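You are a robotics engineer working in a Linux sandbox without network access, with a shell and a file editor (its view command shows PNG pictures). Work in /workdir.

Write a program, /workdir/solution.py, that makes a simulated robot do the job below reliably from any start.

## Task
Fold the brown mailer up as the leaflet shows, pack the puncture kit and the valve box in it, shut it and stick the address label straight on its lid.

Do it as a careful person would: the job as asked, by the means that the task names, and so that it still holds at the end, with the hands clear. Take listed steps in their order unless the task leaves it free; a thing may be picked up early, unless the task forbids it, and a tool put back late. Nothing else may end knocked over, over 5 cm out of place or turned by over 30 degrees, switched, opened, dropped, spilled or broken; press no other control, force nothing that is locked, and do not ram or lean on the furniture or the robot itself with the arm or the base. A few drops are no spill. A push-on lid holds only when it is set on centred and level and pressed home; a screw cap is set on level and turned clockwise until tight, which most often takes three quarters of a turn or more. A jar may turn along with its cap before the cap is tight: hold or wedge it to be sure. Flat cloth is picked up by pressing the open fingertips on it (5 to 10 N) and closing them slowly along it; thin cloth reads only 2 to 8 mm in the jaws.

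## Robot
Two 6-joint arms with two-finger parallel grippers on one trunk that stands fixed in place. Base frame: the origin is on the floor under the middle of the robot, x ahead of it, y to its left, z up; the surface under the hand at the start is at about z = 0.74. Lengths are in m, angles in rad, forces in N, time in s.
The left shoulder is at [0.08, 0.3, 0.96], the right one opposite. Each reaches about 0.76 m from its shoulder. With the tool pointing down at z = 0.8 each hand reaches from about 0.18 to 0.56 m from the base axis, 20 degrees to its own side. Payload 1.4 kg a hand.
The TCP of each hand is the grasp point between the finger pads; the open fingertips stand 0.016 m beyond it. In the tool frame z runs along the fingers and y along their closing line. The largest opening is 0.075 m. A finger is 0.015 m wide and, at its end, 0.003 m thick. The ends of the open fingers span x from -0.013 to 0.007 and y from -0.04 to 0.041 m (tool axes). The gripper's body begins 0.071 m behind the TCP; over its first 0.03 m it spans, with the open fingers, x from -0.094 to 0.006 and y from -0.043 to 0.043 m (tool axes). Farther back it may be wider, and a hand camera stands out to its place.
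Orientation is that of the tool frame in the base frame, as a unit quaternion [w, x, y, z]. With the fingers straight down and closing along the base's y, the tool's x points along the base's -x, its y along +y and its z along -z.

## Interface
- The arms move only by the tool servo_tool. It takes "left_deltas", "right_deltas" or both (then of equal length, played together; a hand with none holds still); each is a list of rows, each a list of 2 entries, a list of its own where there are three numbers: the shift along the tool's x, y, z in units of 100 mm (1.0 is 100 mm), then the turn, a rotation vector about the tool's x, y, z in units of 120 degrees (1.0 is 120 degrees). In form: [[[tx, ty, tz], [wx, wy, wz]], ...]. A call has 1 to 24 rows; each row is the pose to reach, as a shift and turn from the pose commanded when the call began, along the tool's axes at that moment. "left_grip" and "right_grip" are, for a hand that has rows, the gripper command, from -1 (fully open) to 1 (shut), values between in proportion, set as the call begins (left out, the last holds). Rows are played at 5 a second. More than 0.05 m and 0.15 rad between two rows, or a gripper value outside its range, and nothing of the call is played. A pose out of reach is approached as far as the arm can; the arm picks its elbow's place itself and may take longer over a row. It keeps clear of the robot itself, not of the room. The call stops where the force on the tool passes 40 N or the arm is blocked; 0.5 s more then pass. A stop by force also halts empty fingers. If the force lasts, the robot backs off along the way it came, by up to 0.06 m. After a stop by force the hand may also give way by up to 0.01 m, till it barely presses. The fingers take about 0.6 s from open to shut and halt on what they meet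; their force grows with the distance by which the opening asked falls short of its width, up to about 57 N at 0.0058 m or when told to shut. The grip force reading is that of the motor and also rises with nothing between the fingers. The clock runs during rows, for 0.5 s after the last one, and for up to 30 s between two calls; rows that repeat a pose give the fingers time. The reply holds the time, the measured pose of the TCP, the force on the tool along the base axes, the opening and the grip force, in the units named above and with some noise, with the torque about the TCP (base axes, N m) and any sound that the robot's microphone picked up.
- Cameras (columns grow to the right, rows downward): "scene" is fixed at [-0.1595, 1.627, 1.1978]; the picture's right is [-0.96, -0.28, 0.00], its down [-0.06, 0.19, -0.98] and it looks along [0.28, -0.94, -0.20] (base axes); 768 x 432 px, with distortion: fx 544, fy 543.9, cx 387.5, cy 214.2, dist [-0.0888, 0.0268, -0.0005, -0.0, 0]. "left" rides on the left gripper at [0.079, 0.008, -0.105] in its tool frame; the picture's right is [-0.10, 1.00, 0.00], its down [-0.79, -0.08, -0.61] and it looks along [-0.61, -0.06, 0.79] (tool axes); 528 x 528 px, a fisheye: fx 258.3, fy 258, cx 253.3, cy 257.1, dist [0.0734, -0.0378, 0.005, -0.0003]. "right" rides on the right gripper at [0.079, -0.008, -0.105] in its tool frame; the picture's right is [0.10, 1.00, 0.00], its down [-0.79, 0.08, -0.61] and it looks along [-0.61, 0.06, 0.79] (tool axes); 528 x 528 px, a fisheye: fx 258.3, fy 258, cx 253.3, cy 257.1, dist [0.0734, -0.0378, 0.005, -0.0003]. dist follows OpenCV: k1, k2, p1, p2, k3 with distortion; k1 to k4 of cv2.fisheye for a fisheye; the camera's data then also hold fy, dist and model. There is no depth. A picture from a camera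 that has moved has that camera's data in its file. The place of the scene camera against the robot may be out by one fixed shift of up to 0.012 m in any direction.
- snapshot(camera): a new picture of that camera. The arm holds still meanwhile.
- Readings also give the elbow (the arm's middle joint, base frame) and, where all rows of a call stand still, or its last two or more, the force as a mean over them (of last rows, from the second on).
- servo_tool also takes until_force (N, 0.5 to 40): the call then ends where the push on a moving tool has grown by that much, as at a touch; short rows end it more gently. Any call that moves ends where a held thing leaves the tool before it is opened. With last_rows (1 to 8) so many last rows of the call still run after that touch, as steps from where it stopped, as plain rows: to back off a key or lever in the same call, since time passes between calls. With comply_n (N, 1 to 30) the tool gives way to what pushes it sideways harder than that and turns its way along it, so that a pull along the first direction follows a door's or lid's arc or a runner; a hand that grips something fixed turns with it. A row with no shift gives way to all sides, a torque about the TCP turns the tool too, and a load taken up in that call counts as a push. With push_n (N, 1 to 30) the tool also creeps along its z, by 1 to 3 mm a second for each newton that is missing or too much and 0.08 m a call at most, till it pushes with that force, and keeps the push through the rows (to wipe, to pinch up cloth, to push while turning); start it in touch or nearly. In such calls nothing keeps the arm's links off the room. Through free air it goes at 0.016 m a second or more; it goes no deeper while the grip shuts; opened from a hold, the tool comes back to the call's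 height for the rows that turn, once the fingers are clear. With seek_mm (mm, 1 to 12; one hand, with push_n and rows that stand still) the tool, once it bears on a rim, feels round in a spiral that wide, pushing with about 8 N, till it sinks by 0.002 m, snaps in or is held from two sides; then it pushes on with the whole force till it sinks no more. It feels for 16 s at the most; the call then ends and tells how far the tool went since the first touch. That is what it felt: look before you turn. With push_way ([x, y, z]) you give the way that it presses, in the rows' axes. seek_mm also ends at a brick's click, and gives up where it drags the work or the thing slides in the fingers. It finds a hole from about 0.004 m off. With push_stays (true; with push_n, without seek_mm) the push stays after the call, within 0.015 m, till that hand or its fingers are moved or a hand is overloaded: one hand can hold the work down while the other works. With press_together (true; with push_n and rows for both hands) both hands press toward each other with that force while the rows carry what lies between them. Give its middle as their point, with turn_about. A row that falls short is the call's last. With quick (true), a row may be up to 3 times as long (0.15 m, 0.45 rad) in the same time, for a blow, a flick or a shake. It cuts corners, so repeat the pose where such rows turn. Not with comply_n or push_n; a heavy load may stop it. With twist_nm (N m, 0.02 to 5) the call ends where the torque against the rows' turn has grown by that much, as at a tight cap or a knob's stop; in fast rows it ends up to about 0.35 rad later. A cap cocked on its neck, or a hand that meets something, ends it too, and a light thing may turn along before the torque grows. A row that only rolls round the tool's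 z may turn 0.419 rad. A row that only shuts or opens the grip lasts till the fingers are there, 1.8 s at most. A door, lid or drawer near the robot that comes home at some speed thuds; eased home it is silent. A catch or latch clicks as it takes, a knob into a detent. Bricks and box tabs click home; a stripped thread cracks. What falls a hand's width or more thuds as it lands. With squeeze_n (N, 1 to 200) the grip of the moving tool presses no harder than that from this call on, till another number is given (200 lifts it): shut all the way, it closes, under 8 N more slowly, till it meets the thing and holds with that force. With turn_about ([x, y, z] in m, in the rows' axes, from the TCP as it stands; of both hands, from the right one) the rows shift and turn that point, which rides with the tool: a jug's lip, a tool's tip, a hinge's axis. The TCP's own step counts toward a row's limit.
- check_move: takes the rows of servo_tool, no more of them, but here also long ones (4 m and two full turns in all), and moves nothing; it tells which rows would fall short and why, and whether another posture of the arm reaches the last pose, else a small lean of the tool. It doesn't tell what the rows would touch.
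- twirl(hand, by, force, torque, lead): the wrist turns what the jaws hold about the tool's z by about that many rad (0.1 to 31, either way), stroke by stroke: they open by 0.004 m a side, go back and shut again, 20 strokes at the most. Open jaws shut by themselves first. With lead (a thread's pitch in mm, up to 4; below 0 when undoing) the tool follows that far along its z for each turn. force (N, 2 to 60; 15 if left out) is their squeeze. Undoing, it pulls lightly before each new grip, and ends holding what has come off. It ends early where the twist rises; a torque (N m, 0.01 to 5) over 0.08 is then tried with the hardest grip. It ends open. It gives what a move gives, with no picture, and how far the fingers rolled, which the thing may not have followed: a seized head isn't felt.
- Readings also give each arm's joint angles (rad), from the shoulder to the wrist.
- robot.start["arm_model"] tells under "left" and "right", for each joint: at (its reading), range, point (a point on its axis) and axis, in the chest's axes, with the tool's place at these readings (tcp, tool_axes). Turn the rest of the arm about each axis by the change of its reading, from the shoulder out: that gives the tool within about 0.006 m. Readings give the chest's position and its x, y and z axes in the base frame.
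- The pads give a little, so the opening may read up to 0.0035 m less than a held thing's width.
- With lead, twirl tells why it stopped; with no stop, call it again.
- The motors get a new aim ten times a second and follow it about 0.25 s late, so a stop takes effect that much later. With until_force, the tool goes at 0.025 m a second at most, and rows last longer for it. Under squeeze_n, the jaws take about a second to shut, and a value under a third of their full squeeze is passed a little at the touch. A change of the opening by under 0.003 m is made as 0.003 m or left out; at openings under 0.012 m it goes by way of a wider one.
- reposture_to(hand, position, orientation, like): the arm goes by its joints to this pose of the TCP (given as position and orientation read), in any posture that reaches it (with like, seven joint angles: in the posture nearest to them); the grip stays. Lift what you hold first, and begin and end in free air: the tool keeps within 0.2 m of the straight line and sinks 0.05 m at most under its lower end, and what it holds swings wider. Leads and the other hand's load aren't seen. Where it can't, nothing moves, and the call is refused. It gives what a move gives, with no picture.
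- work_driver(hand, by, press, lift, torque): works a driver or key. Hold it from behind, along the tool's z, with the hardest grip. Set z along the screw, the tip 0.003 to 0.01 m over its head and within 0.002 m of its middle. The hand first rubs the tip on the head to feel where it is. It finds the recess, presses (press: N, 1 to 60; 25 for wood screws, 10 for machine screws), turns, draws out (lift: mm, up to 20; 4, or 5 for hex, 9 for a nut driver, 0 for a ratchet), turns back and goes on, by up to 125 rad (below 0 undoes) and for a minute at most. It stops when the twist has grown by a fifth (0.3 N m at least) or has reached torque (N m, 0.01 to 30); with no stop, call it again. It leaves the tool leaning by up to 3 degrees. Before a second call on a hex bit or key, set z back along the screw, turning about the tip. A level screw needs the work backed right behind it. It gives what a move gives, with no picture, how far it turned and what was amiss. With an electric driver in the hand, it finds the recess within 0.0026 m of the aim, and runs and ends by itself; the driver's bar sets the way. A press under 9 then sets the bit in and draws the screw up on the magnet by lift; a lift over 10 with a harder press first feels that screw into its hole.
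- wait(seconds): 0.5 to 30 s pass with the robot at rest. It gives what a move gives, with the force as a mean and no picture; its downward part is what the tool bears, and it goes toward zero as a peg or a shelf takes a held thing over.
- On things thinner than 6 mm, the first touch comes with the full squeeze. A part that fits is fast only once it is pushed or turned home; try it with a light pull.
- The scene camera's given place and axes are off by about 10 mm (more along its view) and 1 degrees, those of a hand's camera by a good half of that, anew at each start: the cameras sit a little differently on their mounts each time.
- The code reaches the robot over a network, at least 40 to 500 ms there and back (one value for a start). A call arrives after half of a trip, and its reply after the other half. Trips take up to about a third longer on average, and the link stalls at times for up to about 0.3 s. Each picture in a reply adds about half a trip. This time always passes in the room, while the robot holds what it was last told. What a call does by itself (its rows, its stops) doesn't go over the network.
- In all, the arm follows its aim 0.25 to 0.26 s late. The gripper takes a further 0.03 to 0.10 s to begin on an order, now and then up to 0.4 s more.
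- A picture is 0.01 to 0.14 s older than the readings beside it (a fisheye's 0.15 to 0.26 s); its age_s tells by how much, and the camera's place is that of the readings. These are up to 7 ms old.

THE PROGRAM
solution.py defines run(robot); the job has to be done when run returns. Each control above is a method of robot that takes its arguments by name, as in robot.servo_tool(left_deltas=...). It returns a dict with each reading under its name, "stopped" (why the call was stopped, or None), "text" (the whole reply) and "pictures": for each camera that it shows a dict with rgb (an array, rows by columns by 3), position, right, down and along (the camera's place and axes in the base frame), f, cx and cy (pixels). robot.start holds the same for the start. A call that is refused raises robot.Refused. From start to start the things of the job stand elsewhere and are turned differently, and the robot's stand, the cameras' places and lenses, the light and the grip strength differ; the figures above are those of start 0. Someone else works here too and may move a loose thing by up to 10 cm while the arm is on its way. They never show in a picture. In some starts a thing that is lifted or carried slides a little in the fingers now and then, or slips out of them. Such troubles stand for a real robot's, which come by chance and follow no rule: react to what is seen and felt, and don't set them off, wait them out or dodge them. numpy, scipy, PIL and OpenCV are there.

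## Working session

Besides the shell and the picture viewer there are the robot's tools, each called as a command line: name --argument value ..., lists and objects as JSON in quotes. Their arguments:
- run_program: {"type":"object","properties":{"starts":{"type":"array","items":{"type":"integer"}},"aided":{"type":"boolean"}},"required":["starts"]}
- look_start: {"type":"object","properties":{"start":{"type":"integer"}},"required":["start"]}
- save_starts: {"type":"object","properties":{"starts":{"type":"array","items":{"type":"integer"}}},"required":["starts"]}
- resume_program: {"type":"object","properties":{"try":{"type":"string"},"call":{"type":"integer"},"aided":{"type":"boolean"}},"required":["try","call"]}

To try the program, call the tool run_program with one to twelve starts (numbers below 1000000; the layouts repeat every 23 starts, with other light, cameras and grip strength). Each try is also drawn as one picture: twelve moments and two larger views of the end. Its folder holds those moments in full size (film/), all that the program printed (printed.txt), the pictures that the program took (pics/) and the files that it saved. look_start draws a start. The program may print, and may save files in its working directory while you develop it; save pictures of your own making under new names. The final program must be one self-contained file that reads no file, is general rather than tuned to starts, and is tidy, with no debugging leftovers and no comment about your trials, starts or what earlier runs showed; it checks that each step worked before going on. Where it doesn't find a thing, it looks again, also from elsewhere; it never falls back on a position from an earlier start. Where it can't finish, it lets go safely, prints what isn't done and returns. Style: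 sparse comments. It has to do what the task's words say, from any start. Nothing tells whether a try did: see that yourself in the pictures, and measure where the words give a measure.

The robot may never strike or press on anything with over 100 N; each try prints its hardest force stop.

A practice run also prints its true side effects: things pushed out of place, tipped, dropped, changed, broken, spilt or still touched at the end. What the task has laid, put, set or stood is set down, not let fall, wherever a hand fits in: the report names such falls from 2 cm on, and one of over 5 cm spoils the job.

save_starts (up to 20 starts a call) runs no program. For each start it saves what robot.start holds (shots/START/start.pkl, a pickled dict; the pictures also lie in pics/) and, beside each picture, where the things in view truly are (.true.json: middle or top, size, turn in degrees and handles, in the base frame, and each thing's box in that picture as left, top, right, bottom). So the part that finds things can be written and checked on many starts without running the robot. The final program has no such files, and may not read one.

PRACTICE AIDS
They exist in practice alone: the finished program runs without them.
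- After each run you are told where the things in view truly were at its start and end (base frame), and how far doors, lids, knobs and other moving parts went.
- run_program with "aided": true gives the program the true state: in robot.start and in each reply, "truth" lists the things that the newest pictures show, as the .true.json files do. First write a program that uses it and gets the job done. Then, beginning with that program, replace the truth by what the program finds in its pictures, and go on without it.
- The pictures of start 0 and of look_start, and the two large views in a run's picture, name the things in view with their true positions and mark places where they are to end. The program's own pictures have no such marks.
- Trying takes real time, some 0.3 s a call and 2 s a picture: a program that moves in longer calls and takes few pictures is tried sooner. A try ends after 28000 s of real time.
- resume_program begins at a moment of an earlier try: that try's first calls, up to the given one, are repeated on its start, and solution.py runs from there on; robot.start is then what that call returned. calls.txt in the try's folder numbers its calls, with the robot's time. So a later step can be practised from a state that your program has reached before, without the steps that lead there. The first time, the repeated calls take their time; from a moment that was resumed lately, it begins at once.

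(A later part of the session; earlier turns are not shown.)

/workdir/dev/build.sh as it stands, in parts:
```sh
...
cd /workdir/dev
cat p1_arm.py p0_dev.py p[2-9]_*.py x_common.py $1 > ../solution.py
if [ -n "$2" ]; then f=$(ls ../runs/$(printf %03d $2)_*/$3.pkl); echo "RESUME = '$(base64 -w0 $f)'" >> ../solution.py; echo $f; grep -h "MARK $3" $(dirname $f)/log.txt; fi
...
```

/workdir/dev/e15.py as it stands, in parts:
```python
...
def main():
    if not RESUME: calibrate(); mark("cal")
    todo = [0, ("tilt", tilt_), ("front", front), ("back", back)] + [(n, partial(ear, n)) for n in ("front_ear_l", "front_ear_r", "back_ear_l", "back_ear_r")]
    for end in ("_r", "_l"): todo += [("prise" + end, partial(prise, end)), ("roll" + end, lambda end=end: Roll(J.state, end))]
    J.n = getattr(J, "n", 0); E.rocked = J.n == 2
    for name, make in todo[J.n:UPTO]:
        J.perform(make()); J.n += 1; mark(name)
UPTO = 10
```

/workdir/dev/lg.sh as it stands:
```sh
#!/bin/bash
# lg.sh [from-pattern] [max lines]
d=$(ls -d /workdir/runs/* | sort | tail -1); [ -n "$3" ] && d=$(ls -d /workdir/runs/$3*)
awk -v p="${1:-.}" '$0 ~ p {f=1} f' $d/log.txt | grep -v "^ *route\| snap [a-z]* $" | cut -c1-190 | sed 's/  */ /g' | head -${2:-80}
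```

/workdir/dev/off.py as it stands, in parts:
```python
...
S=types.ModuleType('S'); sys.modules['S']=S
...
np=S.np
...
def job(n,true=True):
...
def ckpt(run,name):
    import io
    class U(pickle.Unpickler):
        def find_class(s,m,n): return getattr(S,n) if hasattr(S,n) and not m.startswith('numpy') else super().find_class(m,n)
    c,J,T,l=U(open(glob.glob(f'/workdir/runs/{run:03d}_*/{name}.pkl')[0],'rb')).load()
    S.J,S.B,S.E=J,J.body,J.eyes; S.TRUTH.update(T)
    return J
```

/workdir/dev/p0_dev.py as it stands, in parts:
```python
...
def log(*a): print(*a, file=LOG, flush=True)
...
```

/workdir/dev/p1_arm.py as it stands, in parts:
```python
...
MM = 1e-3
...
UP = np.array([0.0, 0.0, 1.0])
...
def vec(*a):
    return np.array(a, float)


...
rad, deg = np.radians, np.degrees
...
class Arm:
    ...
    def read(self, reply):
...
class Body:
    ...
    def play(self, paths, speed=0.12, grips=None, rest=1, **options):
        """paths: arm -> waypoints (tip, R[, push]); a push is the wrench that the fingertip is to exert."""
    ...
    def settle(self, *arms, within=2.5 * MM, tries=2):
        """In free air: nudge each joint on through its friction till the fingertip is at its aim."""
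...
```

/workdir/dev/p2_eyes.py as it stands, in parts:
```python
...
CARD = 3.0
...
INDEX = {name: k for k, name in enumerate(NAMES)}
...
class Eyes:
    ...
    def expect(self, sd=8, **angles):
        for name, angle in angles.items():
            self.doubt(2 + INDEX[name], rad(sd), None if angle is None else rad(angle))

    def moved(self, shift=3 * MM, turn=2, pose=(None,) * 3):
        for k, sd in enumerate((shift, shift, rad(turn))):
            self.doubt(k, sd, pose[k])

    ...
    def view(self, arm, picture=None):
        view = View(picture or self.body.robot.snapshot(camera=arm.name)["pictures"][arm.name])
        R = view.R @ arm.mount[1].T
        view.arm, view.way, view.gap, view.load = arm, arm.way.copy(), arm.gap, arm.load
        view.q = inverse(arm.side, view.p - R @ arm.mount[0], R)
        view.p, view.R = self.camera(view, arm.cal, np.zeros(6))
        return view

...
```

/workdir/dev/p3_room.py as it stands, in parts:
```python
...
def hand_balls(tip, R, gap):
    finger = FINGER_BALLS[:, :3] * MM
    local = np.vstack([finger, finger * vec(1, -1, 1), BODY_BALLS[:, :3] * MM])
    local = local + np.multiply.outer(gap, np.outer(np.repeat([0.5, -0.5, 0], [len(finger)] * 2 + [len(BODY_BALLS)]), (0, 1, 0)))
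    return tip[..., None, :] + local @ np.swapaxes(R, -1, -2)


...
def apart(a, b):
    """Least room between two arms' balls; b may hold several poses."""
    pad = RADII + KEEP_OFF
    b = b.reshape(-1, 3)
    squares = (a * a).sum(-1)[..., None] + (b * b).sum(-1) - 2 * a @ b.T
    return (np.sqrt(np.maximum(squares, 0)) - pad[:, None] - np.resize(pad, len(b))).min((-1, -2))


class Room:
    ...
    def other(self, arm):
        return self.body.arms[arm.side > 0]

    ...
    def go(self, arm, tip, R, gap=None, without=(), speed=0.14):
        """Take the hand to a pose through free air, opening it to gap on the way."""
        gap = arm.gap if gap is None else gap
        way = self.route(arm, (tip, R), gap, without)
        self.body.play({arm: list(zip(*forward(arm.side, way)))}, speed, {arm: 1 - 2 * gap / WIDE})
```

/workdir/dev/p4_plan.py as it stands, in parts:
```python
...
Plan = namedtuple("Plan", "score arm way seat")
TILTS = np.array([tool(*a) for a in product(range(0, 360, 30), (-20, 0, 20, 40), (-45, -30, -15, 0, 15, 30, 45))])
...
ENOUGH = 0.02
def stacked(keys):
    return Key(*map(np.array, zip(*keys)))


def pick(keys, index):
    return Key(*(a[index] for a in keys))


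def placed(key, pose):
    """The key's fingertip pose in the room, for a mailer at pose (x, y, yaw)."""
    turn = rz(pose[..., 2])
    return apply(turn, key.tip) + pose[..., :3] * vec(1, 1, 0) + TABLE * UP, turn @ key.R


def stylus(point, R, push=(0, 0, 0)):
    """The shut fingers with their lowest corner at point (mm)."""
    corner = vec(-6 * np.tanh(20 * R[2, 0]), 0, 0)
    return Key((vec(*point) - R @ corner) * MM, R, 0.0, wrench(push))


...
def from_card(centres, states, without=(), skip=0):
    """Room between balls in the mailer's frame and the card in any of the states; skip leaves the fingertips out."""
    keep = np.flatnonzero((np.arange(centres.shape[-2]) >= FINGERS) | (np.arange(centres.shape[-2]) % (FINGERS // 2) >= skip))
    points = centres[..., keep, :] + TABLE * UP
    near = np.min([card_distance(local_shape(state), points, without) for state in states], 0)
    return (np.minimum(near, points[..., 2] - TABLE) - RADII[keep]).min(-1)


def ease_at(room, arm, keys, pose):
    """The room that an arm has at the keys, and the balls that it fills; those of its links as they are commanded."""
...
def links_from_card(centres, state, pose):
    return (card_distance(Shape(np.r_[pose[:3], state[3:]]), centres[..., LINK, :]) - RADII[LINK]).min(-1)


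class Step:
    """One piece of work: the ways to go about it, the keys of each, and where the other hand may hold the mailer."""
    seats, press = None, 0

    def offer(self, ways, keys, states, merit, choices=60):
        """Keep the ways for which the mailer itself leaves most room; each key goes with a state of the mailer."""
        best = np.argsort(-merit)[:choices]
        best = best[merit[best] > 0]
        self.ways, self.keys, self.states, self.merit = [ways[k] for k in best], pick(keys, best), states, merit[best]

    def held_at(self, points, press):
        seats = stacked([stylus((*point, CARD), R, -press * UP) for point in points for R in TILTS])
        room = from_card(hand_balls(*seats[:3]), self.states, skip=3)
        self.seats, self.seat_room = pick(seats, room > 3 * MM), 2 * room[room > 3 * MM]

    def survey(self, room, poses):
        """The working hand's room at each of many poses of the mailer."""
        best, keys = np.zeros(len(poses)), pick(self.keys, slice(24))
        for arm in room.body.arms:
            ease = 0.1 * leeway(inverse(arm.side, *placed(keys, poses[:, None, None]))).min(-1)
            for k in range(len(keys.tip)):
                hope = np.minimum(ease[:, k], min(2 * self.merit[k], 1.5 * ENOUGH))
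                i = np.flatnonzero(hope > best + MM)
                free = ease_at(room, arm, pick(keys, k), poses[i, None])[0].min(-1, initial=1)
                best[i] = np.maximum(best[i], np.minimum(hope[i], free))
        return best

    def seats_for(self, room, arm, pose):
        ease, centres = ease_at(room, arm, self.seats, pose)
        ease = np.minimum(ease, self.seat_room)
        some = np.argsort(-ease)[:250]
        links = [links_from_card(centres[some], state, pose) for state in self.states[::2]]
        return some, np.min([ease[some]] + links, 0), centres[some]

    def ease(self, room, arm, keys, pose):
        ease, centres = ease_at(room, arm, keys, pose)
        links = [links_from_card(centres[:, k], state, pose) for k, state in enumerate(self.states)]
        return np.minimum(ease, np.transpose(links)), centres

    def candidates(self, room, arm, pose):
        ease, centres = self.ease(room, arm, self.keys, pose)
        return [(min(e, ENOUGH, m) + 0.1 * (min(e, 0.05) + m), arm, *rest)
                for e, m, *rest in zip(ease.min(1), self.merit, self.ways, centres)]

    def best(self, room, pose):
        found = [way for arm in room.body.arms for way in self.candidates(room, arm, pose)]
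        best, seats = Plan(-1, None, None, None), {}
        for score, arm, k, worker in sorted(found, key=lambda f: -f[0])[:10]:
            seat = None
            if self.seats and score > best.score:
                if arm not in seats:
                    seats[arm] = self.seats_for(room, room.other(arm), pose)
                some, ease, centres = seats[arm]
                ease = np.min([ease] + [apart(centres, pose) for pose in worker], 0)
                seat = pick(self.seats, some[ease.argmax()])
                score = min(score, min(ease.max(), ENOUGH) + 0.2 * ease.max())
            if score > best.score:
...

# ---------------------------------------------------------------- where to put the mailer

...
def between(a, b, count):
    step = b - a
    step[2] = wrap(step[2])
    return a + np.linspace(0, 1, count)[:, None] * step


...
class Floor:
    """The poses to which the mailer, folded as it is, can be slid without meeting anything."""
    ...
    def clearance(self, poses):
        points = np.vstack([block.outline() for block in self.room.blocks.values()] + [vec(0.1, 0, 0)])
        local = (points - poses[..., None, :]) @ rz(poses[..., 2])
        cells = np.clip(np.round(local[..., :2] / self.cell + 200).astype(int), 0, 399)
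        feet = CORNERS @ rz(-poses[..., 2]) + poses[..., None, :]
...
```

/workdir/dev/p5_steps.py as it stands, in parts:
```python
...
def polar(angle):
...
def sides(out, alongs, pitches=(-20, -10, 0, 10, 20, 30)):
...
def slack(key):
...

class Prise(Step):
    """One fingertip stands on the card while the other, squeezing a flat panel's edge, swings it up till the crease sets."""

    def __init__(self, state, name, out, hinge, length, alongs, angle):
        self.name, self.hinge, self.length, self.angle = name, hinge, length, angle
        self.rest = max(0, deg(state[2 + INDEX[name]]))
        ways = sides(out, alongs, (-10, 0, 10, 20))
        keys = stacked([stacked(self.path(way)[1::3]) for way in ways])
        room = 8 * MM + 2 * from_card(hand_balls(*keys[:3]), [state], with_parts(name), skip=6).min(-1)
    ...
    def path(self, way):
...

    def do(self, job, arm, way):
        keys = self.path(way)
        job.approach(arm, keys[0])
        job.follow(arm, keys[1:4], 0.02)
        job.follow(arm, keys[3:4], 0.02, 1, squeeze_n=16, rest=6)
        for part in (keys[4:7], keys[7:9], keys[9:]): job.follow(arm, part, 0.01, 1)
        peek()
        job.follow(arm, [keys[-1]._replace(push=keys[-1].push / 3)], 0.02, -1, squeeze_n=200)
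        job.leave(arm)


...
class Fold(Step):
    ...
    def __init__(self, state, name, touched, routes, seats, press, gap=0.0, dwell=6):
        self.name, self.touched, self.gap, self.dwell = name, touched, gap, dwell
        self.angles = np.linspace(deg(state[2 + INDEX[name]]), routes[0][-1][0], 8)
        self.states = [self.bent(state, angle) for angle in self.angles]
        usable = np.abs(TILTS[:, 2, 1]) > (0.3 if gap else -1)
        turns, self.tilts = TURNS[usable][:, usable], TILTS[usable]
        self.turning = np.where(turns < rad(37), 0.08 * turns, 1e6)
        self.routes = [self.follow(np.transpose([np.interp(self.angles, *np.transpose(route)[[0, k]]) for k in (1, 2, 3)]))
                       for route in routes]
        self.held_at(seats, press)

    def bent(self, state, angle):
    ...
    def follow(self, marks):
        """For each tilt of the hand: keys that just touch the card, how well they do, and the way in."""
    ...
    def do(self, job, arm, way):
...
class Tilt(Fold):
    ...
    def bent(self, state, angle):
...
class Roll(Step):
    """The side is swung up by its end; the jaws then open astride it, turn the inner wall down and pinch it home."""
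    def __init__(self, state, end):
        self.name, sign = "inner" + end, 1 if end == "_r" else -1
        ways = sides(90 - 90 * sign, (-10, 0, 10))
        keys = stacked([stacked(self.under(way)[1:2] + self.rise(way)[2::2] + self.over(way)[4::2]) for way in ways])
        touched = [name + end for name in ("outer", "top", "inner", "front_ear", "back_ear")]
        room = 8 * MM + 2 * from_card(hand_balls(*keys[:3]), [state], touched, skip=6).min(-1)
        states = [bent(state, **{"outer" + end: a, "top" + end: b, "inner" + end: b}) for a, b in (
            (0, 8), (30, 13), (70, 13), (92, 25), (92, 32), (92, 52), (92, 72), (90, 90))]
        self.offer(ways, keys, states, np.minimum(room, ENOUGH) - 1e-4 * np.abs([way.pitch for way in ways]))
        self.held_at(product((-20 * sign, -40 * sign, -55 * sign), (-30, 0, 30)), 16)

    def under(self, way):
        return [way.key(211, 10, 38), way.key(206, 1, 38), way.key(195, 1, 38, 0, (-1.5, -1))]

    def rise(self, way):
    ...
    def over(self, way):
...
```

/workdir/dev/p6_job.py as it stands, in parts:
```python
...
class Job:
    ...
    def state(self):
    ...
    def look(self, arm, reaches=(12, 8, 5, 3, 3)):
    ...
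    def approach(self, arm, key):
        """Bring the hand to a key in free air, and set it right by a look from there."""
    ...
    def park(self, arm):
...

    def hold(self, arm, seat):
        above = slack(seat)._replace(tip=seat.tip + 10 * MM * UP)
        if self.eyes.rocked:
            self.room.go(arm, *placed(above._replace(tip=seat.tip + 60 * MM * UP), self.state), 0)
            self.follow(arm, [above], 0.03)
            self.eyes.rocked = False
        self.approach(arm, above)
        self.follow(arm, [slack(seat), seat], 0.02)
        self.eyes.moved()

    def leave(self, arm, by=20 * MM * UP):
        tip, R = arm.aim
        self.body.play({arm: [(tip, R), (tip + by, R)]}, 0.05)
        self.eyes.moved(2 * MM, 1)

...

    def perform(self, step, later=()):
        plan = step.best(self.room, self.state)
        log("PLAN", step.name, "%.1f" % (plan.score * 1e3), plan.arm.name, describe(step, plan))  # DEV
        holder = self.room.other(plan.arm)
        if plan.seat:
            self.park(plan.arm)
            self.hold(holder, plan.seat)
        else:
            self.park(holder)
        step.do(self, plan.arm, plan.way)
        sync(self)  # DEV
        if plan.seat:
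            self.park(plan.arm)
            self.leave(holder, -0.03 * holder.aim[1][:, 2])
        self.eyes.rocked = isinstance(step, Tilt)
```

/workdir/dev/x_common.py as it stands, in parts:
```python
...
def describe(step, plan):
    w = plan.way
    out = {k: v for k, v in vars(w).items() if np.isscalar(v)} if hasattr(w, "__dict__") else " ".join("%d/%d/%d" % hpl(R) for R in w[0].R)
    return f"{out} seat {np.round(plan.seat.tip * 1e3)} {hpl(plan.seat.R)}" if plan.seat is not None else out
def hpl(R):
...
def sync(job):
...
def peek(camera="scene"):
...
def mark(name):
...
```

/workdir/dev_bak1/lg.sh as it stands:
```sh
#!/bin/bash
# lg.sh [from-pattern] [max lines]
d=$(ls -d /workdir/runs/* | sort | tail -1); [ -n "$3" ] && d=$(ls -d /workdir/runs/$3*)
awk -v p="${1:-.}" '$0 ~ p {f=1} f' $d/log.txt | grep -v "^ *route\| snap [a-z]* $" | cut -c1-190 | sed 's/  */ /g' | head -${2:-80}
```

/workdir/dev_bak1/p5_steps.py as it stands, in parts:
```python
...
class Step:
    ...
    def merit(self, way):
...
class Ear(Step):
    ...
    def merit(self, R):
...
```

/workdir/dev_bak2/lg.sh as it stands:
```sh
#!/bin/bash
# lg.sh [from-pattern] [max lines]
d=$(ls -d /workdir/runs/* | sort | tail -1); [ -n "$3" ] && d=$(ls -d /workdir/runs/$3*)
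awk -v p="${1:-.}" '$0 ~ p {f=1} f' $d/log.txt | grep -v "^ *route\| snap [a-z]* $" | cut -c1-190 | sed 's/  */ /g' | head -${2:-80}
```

```bash
cd /workdir/dev && python3 - <<'EOF'
import re
p=open('p4_plan.py').read()
old=p[p.index('class Step:'):p.index('# ---------------------------------------------------------------- where to put the mailer')]
new='''class Step:
    """One piece of work: the ways to go about it, the keys of each, and how the other hand may hold the mailer."""
    hold = None

    def offer(self, ways, keys, states, merit, choices=60):
        """Keep the ways for which the mailer itself leaves most room; each key goes with a state of the mailer."""
        best = np.argsort(-merit)[:choices]
        best = best[merit[best] > 0]
        self.ways, self.keys, self.states, self.merit = [ways[k] for k in best], pick(keys, best), states, merit[best]

    def ease(self, room, arm, keys, pose):
        ease, centres = ease_at(room, arm, keys, pose)
        links = [links_from_card(centres[:, k], state, pose) for k, state in enumerate(self.states)]
        return np.minimum(ease, np.transpose(links)), centres

    def candidates(self, room, arm, pose):
        ease, centres = self.ease(room, arm, self.keys, pose)
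        return [(min(e, ENOUGH, m) + 0.1 * (min(e, 0.05) + m), arm, *rest)
                for e, m, *rest in zip(ease.min(1), self.merit, self.ways, centres)]

    def best(self, room, pose):
        found = [way for arm in room.body.arms for way in self.candidates(room, arm, pose)]
        best, seats = Plan(-1, None, None, None), {}
        for score, arm, way, worker in sorted(found, key=lambda f: -f[0])[:10]:
            seat = None
            if self.hold and score > best.score:
                if arm not in seats:
                    seats[arm] = self.hold.seats(room, room.other(arm), pose, self.states[::2])
                some, ease, centres = seats[arm]
                ease = np.min([ease] + [apart(centres, pose) for pose in worker], 0)
                seat = self.hold.ways[some[ease.argmax()]]
                score = min(score, min(ease.max(), ENOUGH) + 0.2 * ease.max())
            if score > best.score:
                best = Plan(score, arm, way, seat)
        return best


class Hold(Step):
    """Ways for a hand to keep the mailer in place; the last key of each is the one that is held."""

    def seats(self, room, arm, pose, states):
        ease, centres = ease_at(room, arm, self.keys, pose)
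        ease = np.minimum(ease.min(1), self.merit)
        some = np.argsort(-ease)[:250]
        links = [links_from_card(centres[some, -1], state, pose) for state in states]
        return some, np.min([ease[some]] + links, 0), centres[some, -1]


'''
p=p.replace(old,new)
open('p4_plan.py','w').write(p)

p=open('p5_steps.py').read()
p=p.replace('''class Prise(Step):''','''class Press(Hold):
    """A fingertip presses on the card."""

    def __init__(self, states, points, force):
        ways = [stylus((*point, CARD), R, -force * UP) for point in points for R in TILTS]
        keys = pick(stacked(ways), (slice(None), None))
        self.offer(ways, keys, states, 2 * from_card(hand_balls(*keys[:3]), states, skip=3)[:, 0] - MM, len(ways))

    def take(self, job, arm, seat):
        above = slack(seat)._replace(tip=seat.tip + 10 * MM * UP)
        if job.eyes.rocked:
            job.room.go(arm, *placed(above._replace(tip=seat.tip + 60 * MM * UP), job.state), 0)
            job.follow(arm, [above], 0.03)
            job.eyes.rocked = False
        job.approach(arm, above)
        job.follow(arm, [slack(seat), seat], 0.02)
        job.eyes.moved()

    def release(self, job, arm, seat):
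        job.leave(arm, -0.03 * arm.aim[1][:, 2])


class Handle(Hold):
    """The front wall is pinched from above and held upright."""

    def __init__(self, states):
        self.rest = deg(states[0][2 + INDEX["front"]])
        ways = sides(-90, (-45, -25, 0, 25, 45), range(-45, 46, 15))
        keys = stacked([stacked([self.at(way, self.rest, 65, 36), self.at(way, self.rest, gap=36), self.at(way, press=12)]) for way in ways])
        centres = hand_balls(*keys[:3])
        room = np.minimum(from_card(centres[:, :2], states[:1], ["front"], skip=3).min(1), from_card(centres[:, 2], states, ["front"], skip=3))
        self.offer(ways, keys, states[:1] * 3, 2 * room - 1e-4 * np.abs([way.pitch for way in ways]), len(ways))

    @staticmethod
    def at(way, angle=90, height=27, gap=CARD, press=0, lift=0):
        return way.key(*(vec(61.5, CARD / 2 + lift) + height * polar(angle)), 90 - angle, gap, (0, -press), 0)

    def take(self, job, arm, way, upright=90):
        job.approach(arm, self.at(way, job.eyes.angle("front"), 65, 36))
        self.rest = job.eyes.angle("front")
        job.follow(arm, [self.at(way, self.rest, gap=36)], 0.04)
        job.body.settle(arm)
        job.follow(arm, [self.at(way, self.rest)], 0.04, 1, squeeze_n=22, rest=8)
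        job.follow(arm, [self.at(way, angle) for angle in np.linspace(self.rest, upright, 3)], 0.03, 1)
        job.eyes.expect(3, front=upright)
        job.eyes.moved(3 * MM, 3)

    def release(self, job, arm, way):
        angle = job.eyes.angle("front")
        job.follow(arm, [self.at(way, angle)], 0.03, 1)
        job.follow(arm, [self.at(way, angle, gap=40)], 0.03, squeeze_n=200, rest=4)
        job.follow(arm, [self.at(way, angle, 70, 40)], 0.05)
        job.eyes.expect(front=None)
        job.eyes.moved(2 * MM, 1)


class Prise(Step):''')
p=p.replace('''    def do(self, job, arm, way):
        keys = self.path(way)''','''    def do(self, job, arm, way, seat):
        keys = self.path(way)''')
p=p.replace("self.held_at(seats, press)","self.hold = Press(self.states, seats, press)")
p=p.replace('''    def do(self, job, arm, way):
        keys = [pick''','''    def do(self, job, arm, way, seat):
        keys = [pick''')
p=p.replace('''        self.held_at(product((-20 * sign, -40 * sign, -55 * sign), (-30, 0, 30)), 16)
''','''        self.hold = Handle([state] + states)
''')
p=p.replace('''states = [bent(state, **{"outer" + end: a, "top" + end: b, "inner" + end: b}) for a, b in (''','''states = [bent(state, front=90, **{"outer" + end: a, "top" + end: b, "inner" + end: b}) for a, b in (''')
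p=p.replace('''[way.key(211, 10, 38), way.key(206, 1, 38), way.key(195, 1, 38, 0, (-1.5, -1))]''','''[way.key(214, 12, 38), way.key(210, 1, 38), way.key(188, 1, 38, 0, (-0.5, -1))]''')
p=p[:p.index("    def do(self, job, arm, way):\n        job.approach(arm, self.under(way)[0])")]+'''    def do(self, job, arm, way, seat):
        holder = job.room.other(arm)
        job.approach(arm, self.under(way)[0])
        job.follow(arm, self.under(way)[1:2], 0.02)
        job.follow(holder, [Handle.at(seat, lift=24)], 0.04, 1)
        job.follow(arm, self.under(way)[2:], 0.02)
        peek()
        job.follow(holder, [Handle.at(seat), Handle.at(seat, press=12)], 0.03, 1)
        for key in self.rise(way): job.follow(arm, [key], 0.05)
        peek()
        for key in self.over(way): job.follow(arm, [key], 0.04)
        peek(); job.eyes.view(arm)
        job.follow(arm, self.over(way)[-1:], 0.04, 1, squeeze_n=25, rest=5)
        job.follow(arm, [way.key(92, 19, 0, 24)], 0.04, squeeze_n=200)
        job.leave(arm, 50 * MM * UP)
'''
open('p5_steps.py','w').write(p)

p=open('p6_job.py').read()
p=p[:p.index("    def hold(self, arm, seat):")]+p[p.index("    def leave(self"):]
p=p[:p.index("    def perform(self")]+'''    def carry(self, goal):
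        """Drag the mailer by its front wall."""
        handle, poses, found = Handle([self.state]), between(self.state[:3], goal, 8), []
        for arm in self.body.arms:
            ease = ease_at(self.room, arm, pick(handle.keys, (slice(None), slice(None), None)), poses)[0].min((1, 2))
            ease = np.minimum(np.minimum(ease, handle.merit), 0.03) - 1e-4 * np.abs([way.along for way in handle.ways])
            found.append((ease.max(), arm.side, arm, handle.ways[ease.argmax()]))
        score, _, arm, way = max(found)
        log("  carry", score, arm.name, vars(way))  # DEV
        self.park(self.room.other(arm))
        handle.take(self, arm, way, self.eyes.angle("front"))
        self.look(arm)
        key, poses = handle.at(way, handle.rest, lift=5), between(self.state[:3], goal, 12)
        self.body.play({arm: list(zip(*placed(key, poses)))}, 0.06)
        self.eyes.moved(4 * MM, 3, poses[-1])
        handle.release(self, arm, way)
        self.look(arm, (20, 12, 8, 5, 3, 3))

    def perform(self, step, later=()):
        plan = step.best(self.room, self.state)
        log("PLAN", step.name, "%.1f" % (plan.score * 1e3), plan.arm.name, describe(step, plan))  # DEV
        holder = self.room.other(plan.arm)
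        if step.hold:
            self.park(plan.arm)
            step.hold.take(self, holder, plan.seat)
        else:
            self.park(holder)
        step.do(self, *plan[1:])
        sync(self)  # DEV
        if step.hold:
            self.park(plan.arm)
            step.hold.release(self, holder, plan.seat)
        self.eyes.rocked = isinstance(step, Tilt)
'''
open('p6_job.py','w').write(p)

p=open('x_common.py').read()
p=p.replace('''    return f"{out} seat {np.round(plan.seat.tip * 1e3)} {hpl(plan.seat.R)}" if plan.seat is not None else out''','''    if hasattr(plan.seat, "__dict__"): return f"{out} seat { {k: v for k, v in vars(plan.seat).items() if np.isscalar(v)} }"
    return f"{out} seat {np.round(plan.seat.tip * 1e3)} {hpl(plan.seat.R)}" if plan.seat is not None else out''')
open('x_common.py','w').write(p)

p=open('e15.py').read()
p=p.replace('''    for end in ("_r", "_l"): todo += [("prise" + end, partial(prise, end)), ("roll" + end, lambda end=end: Roll(J.state, end))]''','''    todo += [("carry", lambda: J.carry(vec(0.40, 0.08, rad(-88))))]
    for end in ("_r", "_l"): todo += [("roll" + end, lambda end=end: Roll(J.state, end))]''')
p=p.replace('''        J.perform(make()); J.n += 1; mark(name)''','''        step = make()
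        if step: J.perform(step)
        else: sync(J)
        J.n += 1; mark(name)''')
open('e15.py','w').write(p)
EOF
./build.sh e15.py 42 back_ear_r && cat > ../tmp/t1.py <<'EOF'
exec(open('/workdir/dev/off.py').read())
J=ckpt(42,'back_ear_r')
print({k:(np.round(b.centre*1e3),round(np.degrees(b.yaw))) for k,b in J.room.blocks.items()}, J.state[:2]*1e3)
def show(n,st):
    t=time.time(); p=st.best(J.room,J.state); print(n,len(st.ways),round(p.score*1e3,1),p.arm and (p.arm.name,S.describe(st,p)),round(time.time()-t,1), st.merit.max()*1e3 if len(st.ways) else 0)
F=S.Floor(J.room,J.state); print(F.clearance(S.between(J.state[:3],S.vec(0.40,0.08,np.radians(-88)),8))*1e3)
J.eyes.x[:3]=0.4,0.08,np.radians(-88)
for e in ("_r","_l"): show('roll'+e,S.Roll(J.state,e))
EOF
python3 ../tmp/t1.py
```

```text
../runs/042_start13/back_ear_r.pkl
MARK back_ear_r 216
{'feeder': (array([ 340., -335.,  780.]), -114), 'kit': (array([247., 293., 748.]), 168), 'valves': (array([396., 380., 748.]), 95)} [378.2 -21.4]
[89.6 86.4 64.3 56.  46.  30.  22.  45.2]
roll_r 21 24.0 ('right', "{'flip': 1, 'along': -10, 'pitch': 0} seat {'flip': 1, 'along': 0, 'pitch': 45}") 0.0 20.0
roll_l 21 15.8 ('left', "{'flip': -1, 'along': 10, 'pitch': 30} seat {'flip': -1, 'along': 25, 'pitch': 45}") 0.0 20.0
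```

resume_program --try "runs/042_start13" --call 216 --aided true

```text
start 13: the program ran to its end; ended at 553 s after 58 calls; force stops 0; side effects: none; picture: runs/043_start13/film.png
truly, at the start (base frame, m): brown mailer middle [0.39, -0.017, 0.741], turned -42.0 degrees; puncture kit middle [0.247, 0.293, 0.748], turned 168.0 degrees; brown mailer inside top [0.393, -0.014, 0.743], turned -42.0 degrees; valve box middle [0.396, 0.38, 0.748], turned 95.0 degrees; address label middle [0.316, -0.325, 0.815], turned -114.0 degrees; brown mailer front wall middle [0.331, -0.083, 0.741], turned to 0.0 degrees (shut 90.0, open 0.0); brown mailer right front ear middle [0.412, -0.154, 0.741], turned to -0.0 degrees (shut 90.0, open 0.0); brown mailer left front ear middle [0.252, -0.012, 0.741], turned to -0.0 degrees (shut 90.0, open 0.0); brown mailer left back ear middle [0.368, 0.12, 0.741], turned to 0.0 degrees (shut 90.0, open 0.0); brown mailer left lid wing middle [0.44, 0.177, 0.741], turned to 0.0 degrees (shut 90.0, open 0.0); brown mailer left inner wall middle [0.261, 0.097, 0.741], turned to 0.0 degrees (shut 90.0, open 0.0); brown mailer right outer wall middle [0.473, -0.091, 0.741], turned to 0.0 degrees (shut 90.0, open 0.0); brown mailer left wall top middle [0.284, 0.077, 0.741], turned to 0.0 degrees (shut 90.0, open 0.0); brown mailer left outer wall middle [0.307, 0.057, 0.741], turned to 0.0 degrees (shut 90.0, open 0.0); brown mailer right wall top middle [0.496, -0.111, 0.741], turned to 0.0 degrees (shut 90.0, open 0.0); label feeder middle [0.34, -0.335, 0.777], turned -114.0 degrees
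truly, at the end (base frame, m): brown mailer middle [0.4, 0.079, 0.741], turned -87.0 degrees; puncture kit middle [0.247, 0.293, 0.748], turned 168.0 degrees; brown mailer inside top [0.404, 0.079, 0.743], turned -87.0 degrees; valve box middle [0.396, 0.38, 0.748], turned 95.0 degrees; address label middle [0.316, -0.325, 0.815], turned -114.0 degrees; brown mailer front wall middle [0.336, 0.076, 0.769], turned to 85.0 degrees (shut 90.0, open 0.0); brown mailer left front ear middle [0.359, 0.155, 0.77], turned to 93.7 degrees (shut 90.0, open 0.0); brown mailer right front ear middle [0.367, 0.0, 0.77], turned to 96.3 degrees (shut 90.0, open 0.0); brown mailer right inner wall middle [0.405, -0.031, 0.817], turned to 33.0 degrees (shut 90.0, open 0.0); brown mailer right outer wall middle [0.405, -0.022, 0.763], turned to 51.5 degrees (shut 90.0, open 0.0); brown mailer left back ear middle [0.44, 0.16, 0.775], turned to 91.0 degrees (shut 90.0, open 0.0); brown mailer right wall top middle [0.405, -0.04, 0.788], turned to 25.2 degrees (shut 90.0, open 0.0); brown mailer back wall middle [0.47, 0.082, 0.768], turned to 71.3 degrees (shut 90.0, open 0.0); brown mailer right back ear middle [0.448, -0.002, 0.775], turned to 83.4 degrees (shut 90.0, open 0.0); brown mailer left outer wall middle [0.394, 0.19, 0.742], turned to 0.1 degrees (shut 90.0, open 0.0); brown mailer lid middle [0.498, 0.084, 0.85], turned to -0.0 degrees (shut 90.0, open 0.0)
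truly, parts that move: brown mailer front wall turns from 90 (shut) to 0 (open) degrees: 0 at the start, 0 to 92.7 on the way, 85 at the end; brown mailer right front ear turns from 90 (shut) to 0 (open) degrees: -0 at the start, -7.1 to 167.2 on the way, 96.3 at the end; brown mailer left front ear turns from 90 (shut) to 0 (open) degrees: -0 at the start, -7.1 to 160.7 on the way, 93.7 at the end; brown mailer left back ear turns from 90 (shut) to 0 (open) degrees: 0 at the start, -0.7 to 158.5 on the way, 91 at the end; brown mailer left lid wing turns from 90 (shut) to 0 (open) degrees: 0 at the start, -0.3 to 0 on the way, -0.3 at the end; brown mailer left inner wall turns from 90 (shut) to 0 (open) degrees: 0 at the start, 0 to 0 on the way, -0 at the end; brown mailer right outer wall turns from 90 (shut) to 0 (open) degrees: 0 at the start, 0 to 90.9 on the way, 51.5 at the end; brown mailer left wall top turns from 90 (shut) to 0 (open) degrees: 0 at the start, 0 to 0 on the way, 0 at the end
mark carry 230
mark roll_r 274
```

```bash
cd /workdir/dev && ./lg.sh . 90 | cut -c1-200; python3 show.py - 0 - 4 440
```

```text
 carry 0.0275 left {'turn': array([[ 0., 1., 0.],
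 [-1., 0., 0.],
 [ 0., 0., 1.]]), 'flip': 1, 'along': 25, 'pitch': 45}
217 l [ 28.1 -83.9 66.2] e [-1.2 -1.3 -1.3] F [ 2. -0. -0.] g 35.9/0 
 fit 46 off [-8.1 1.1] 1.7 {}
219 l [ 28.8 -84.9 66.5] e [-0.5 -2.3 -1. ] F [-2. 2. -0.] g 35.9/0 
220 l [ 30.6 -83. 67.4] e [ 1.3 -0.4 -0.1] F [ 3. -2. -1.] g 35.9/0 
221 l [ 28.5 -71.6 32.1] e [-0.8 -0.6 0.9] F [1. 0. 1.] g 35.9/0 
222 l [ 28.6 -70.3 30.4] e [-0.7 0.8 -0.8] F [0. 0. 2.] g 2.6/24 mailer=(383, -25, 741, -39, 0) front=72 back=68
223 l [ 28.7 -70. 30.6] e [-0.5 1. -0.6] F [-1. 0. 1.] g 2.6/25 mailer=(383, -25, 742, -39, 0)
 fit 16 off [-5.5 2.5] 3.7 {}
225 l [-79.3 29.1 35.3] e [ 0.4 -1.2 -1. ] F [ 1. -1. -0.] g 2.6/25 mailer=(404, 75, 745, -89, 3) front=70
226 l [ 30.3 -70.2 30.2] e [ 1. 0.6 -1.1] F [-0. -2. 2.] g 2.6/24 mailer=(406, 74, 742, -89, 1) front=73
227 l [ 30.4 -70.1 30.4] e [ 1.1 0.7 -0.9] F [-0. -1. -0.] g 39.6/0 mailer=(406, 74, 741, -89, 0)
228 l [ 29.1 -82.2 71.8] e [-0.2 1.4 -0.6] F [ 1. 1. -1.] g 39.6/0 
 fit 91 off [-6.9 4.7] 1.4 {}
 SYNC {'front': 73, 'back': 68, 'front_ear_r': 96, 'back_ear_r': 92, 'front_ear_l': 95, 'back_ear_l': 91}
MARK carry 230
PLAN inner_r 23.7 right {'flip': 1, 'along': -10, 'pitch': 0} seat {'flip': 1, 'along': 0, 'pitch': 45}
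231 l [ 4.6 -81.6 65.8] e [ 0.4 0.3 -1.8] F [ 2. 1. -2.] g 35.5/0 
 fit 101 off [-8.2 3.4] 1.5 {}
233 l [ 4.6 -80.5 67.3] e [ 0.4 1.3 -0.4] F [ 1. 1. -1.] g 35.5/0 
234 l [ 4.4 -70.1 30.2] e [ 0.2 0.5 -1.1] F [-1. -2. 1.] g 35.5/0 
235 l [ 6.1 -68. 31.5] e [1.9 2.7 0.2] F [-0. -1. 1.] g 3.0/20 mailer=(408, 75, 742, -88, 0)
236 l [ 6.3 -60. 34.4] e [2. 1.5 1.6] F [ 1. -2. 1.] g 3.0/21 mailer=(406, 75, 743, -88, 1) front=89
237 r [212.8 -7.6 13.5] e [-1.2 2.4 1.5] F [ 0. -2. 1.] g 0.0/42 
238 r [214.1 -11. 10.8] e [ 0.1 -1. -1.2] F [0. 0. 2.] g 0.0/41 
 fit 142 off [-6.7 4.1] 0.5 {}
240 r [214.3 -10.5 11.7] e [ 0.3 -0.5 -0.3] F [-0. -2. 0.] g 0.0/42 
241 r [209.5 -11.3 1.2] e [-0.5 -1.3 0.2] F [1. 1. 2.] g 0.0/41 
242 l [ 4.1 -60.5 56.3] e [-0.1 1. -0.5] F [ 1. -0. -1.] g 3.0/21 mailer=(405, 78, 754, -88, 11) front=79
243 r [195.3 -8.7 1.8] e [7.3 1.3 0.8] F [6. 0. 4.] g 0.0/41 mailer=(405, 78, 755, -88, 11)
245 l [ 8.1 -61.4 35.1] e [3.9 0.1 2.3] F [-0. 1. 15.] g 3.0/20 w[ 0.2 -1.5 -0.7] mailer=(404, 79, 742, -88, 0) front=90 outer_r=1
246 r [193.6 -8.3 7.9] e [ 3.9 1.7 -4.6] F [ 1. 2. -3.] g 0.0/41 inner_r=1 top_r=1 outer_r=3
247 r [188.2 -8.1 35.5] e [ 8.7 1.9 -2.7] F [ 5. -1. -1.] g 0.0/41 w[-0.2 -1.5 -0.6] inner_r=10 top_r=11 outer_r=9
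248 r [165.7 -8.8 62.3] e [ 4.2 1.2 -1.8] F [ 2. 1. -0.] g 0.0/42 inner_r=12 top_r=25 outer_r=20
249 r [134.7 -11. 84.5] e [-0.4 -1. -2.6] F [ 1. -0. -1.] g 0.0/41 inner_r=9 top_r=21 outer_r=46
250 r [101.3 -11.8 98.9] e [-1.4 -1.8 -0.8] F [ 1. -0. -2.] g 0.0/41 inner_r=7 top_r=18 outer_r=69
251 r [ 64.2 -12.5 98.3] e [-2.3 -2.5 -1.6] F [ 3. -3. -0.] g 0.0/42 inner_r=6 outer_r=91 back_ear_r=93
252 r [ 47.1 -12.5 88.1] e [-0.9 -2.5 -1.4] F [ 4. -2. 2.] g 0.0/42 inner_r=13 top_r=38 back_ear_r=97
254 r [ 43.7 -11.5 87.4] e [-6.5 -1.5 3.6] F [-0. 2. 4.] g 11.8/0 mailer=(404, 79, 741, -88, 0) inner_r=12 top_r=44 back_ear_r=98
255 r [ 43.9 -11.8 88.2] e [-9.7 -1.8 9.5] F [-1. 1. 5.] g 23.7/0 w[0.1 2.3 0.9] top_r=46 back_ear_r=99
256 r [ 44.3 -11.8 89.3] e [-12.8 -1.8 15.9] F [-1. -0. 6.] g 35.2/0 w[0.3 3.6 1.5] inner_r=15 outer_r=90
257 r [ 43. -11.9 91.4] e [-17.3 -1.9 22.7] F [-2. 1. 7.] g 46.6/0 w[0.6 5.3 1.9] inner_r=19 top_r=45 outer_r=91
258 r [ 43.5 -10. 87.7] e [-21.1 0. 23.6] F [ 0. -4. 9.] g 55.1/0 w[-0.1 5.8 1.3] inner_r=20 top_r=46 outer_r=89 back_ear_r=97
259 r [41.8 -9.2 81.9] e [-20.6 0.8 25.9] F [ 2. -3. 9.] g 55.1/0 w[-0. 5.7 0.3] inner_r=21 top_r=47 outer_r=87 back_ear_r=93
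260 r [44.5 -8.5 75. ] e [-18.1 1.5 27.9] F [-1. -2. 12.] g 51.1/0 w[ 0.4 5.2 -0.2] inner_r=26 top_r=48 outer_r=84 back_ear_r=87 back=69
261 r [46.7 -8.4 70. ] e [-19.3 1.6 33.1] F [-0. -2. 12.] g 43.7/0 w[ 0.5 5.4 -0.3] inner_r=37 top_r=46
262 r [47.9 -9.6 67.7] e [-21.9 0.4 40.6] F [-4. -0. 14.] g 36.3/0 w[ 0.4 5.5 -0.1] inner_r=55 top_r=40 outer_r=85
263 r [ 51.5 -10. 65.1] e [-22.6 0. 43.4] F [-1. -1. 16.] g 27.8/0 w[ 0.3 5.7 -0.1] inner_r=59 top_r=38 outer_r=86 back_ear_r=90 back=70
264 r [56.2 -9.6 62.2] e [-23.8 0.4 43.2] F [ 1. -3. 13.] g 9.6/0 w[ 0.3 6.5 -0.3] inner_r=57 outer_r=91 front_ear_r=99 back_ear_r=98
267 r [ 61.4 -10. 61.3] e [-18.6 0. 42.3] F [ 2. -2. 13.] g 0.0/42 w[ 0.2 4.7 -0.2] inner_r=58 front_ear_r=102 back=71
268 r [55.9 -9.2 62.6] e [-24.1 0.8 43.6] F [ 0. -2. 12.] g 23.7/0 w[ 0.4 6. -0.2] inner_r=63 outer_r=87 front_ear_r=96 back_ear_r=90
269 r [71.3 -9.7 70.6] e [-8.7 0.3 1.6] F [-0. -1. 1.] g 24.1/0 w[ 0.8 1.7 -0.4] mailer=(404, 79, 742, -88, 0) front=91 inner_r=56 top_r=43 outer_r=71 back_ear_r=83
 SYNC {'front': 90, 'back': 71, 'front_ear_r': 96, 'back_ear_r': 83, 'outer_r': 71, 'top_r': 43, 'inner_r': 56, 'front_ear_l': 94, 'back_ear_l': 91}
271 r [ 413.1 -147.7 230.1] e [0. 1.4 0.1] F [-1. 1. 1.] g 24.1/0 outer_r=52 inner_r=33 top_r=25
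272 l [ 5.8 -62.6 32.5] e [ 1.5 -1.1 -0.3] F [ 1. 2. -1.] g 3.0/20 mailer=(400, 79, 742, -87, 0) front=90
273 l [ 5.8 -62.5 32.8] e [ 1.5 -1. 0. ] F [-0. 2. -1.] g 40.0/0 mailer=(400, 79, 741, -87, 0) front=85
274 l [ 5.5 -62.5 74.4] e [ 1.2 -0.9 -1.4] F [ 1. -0. -1.] g 40.0/0 
MARK roll_r 274
/workdir/runs/043_start13 11
```

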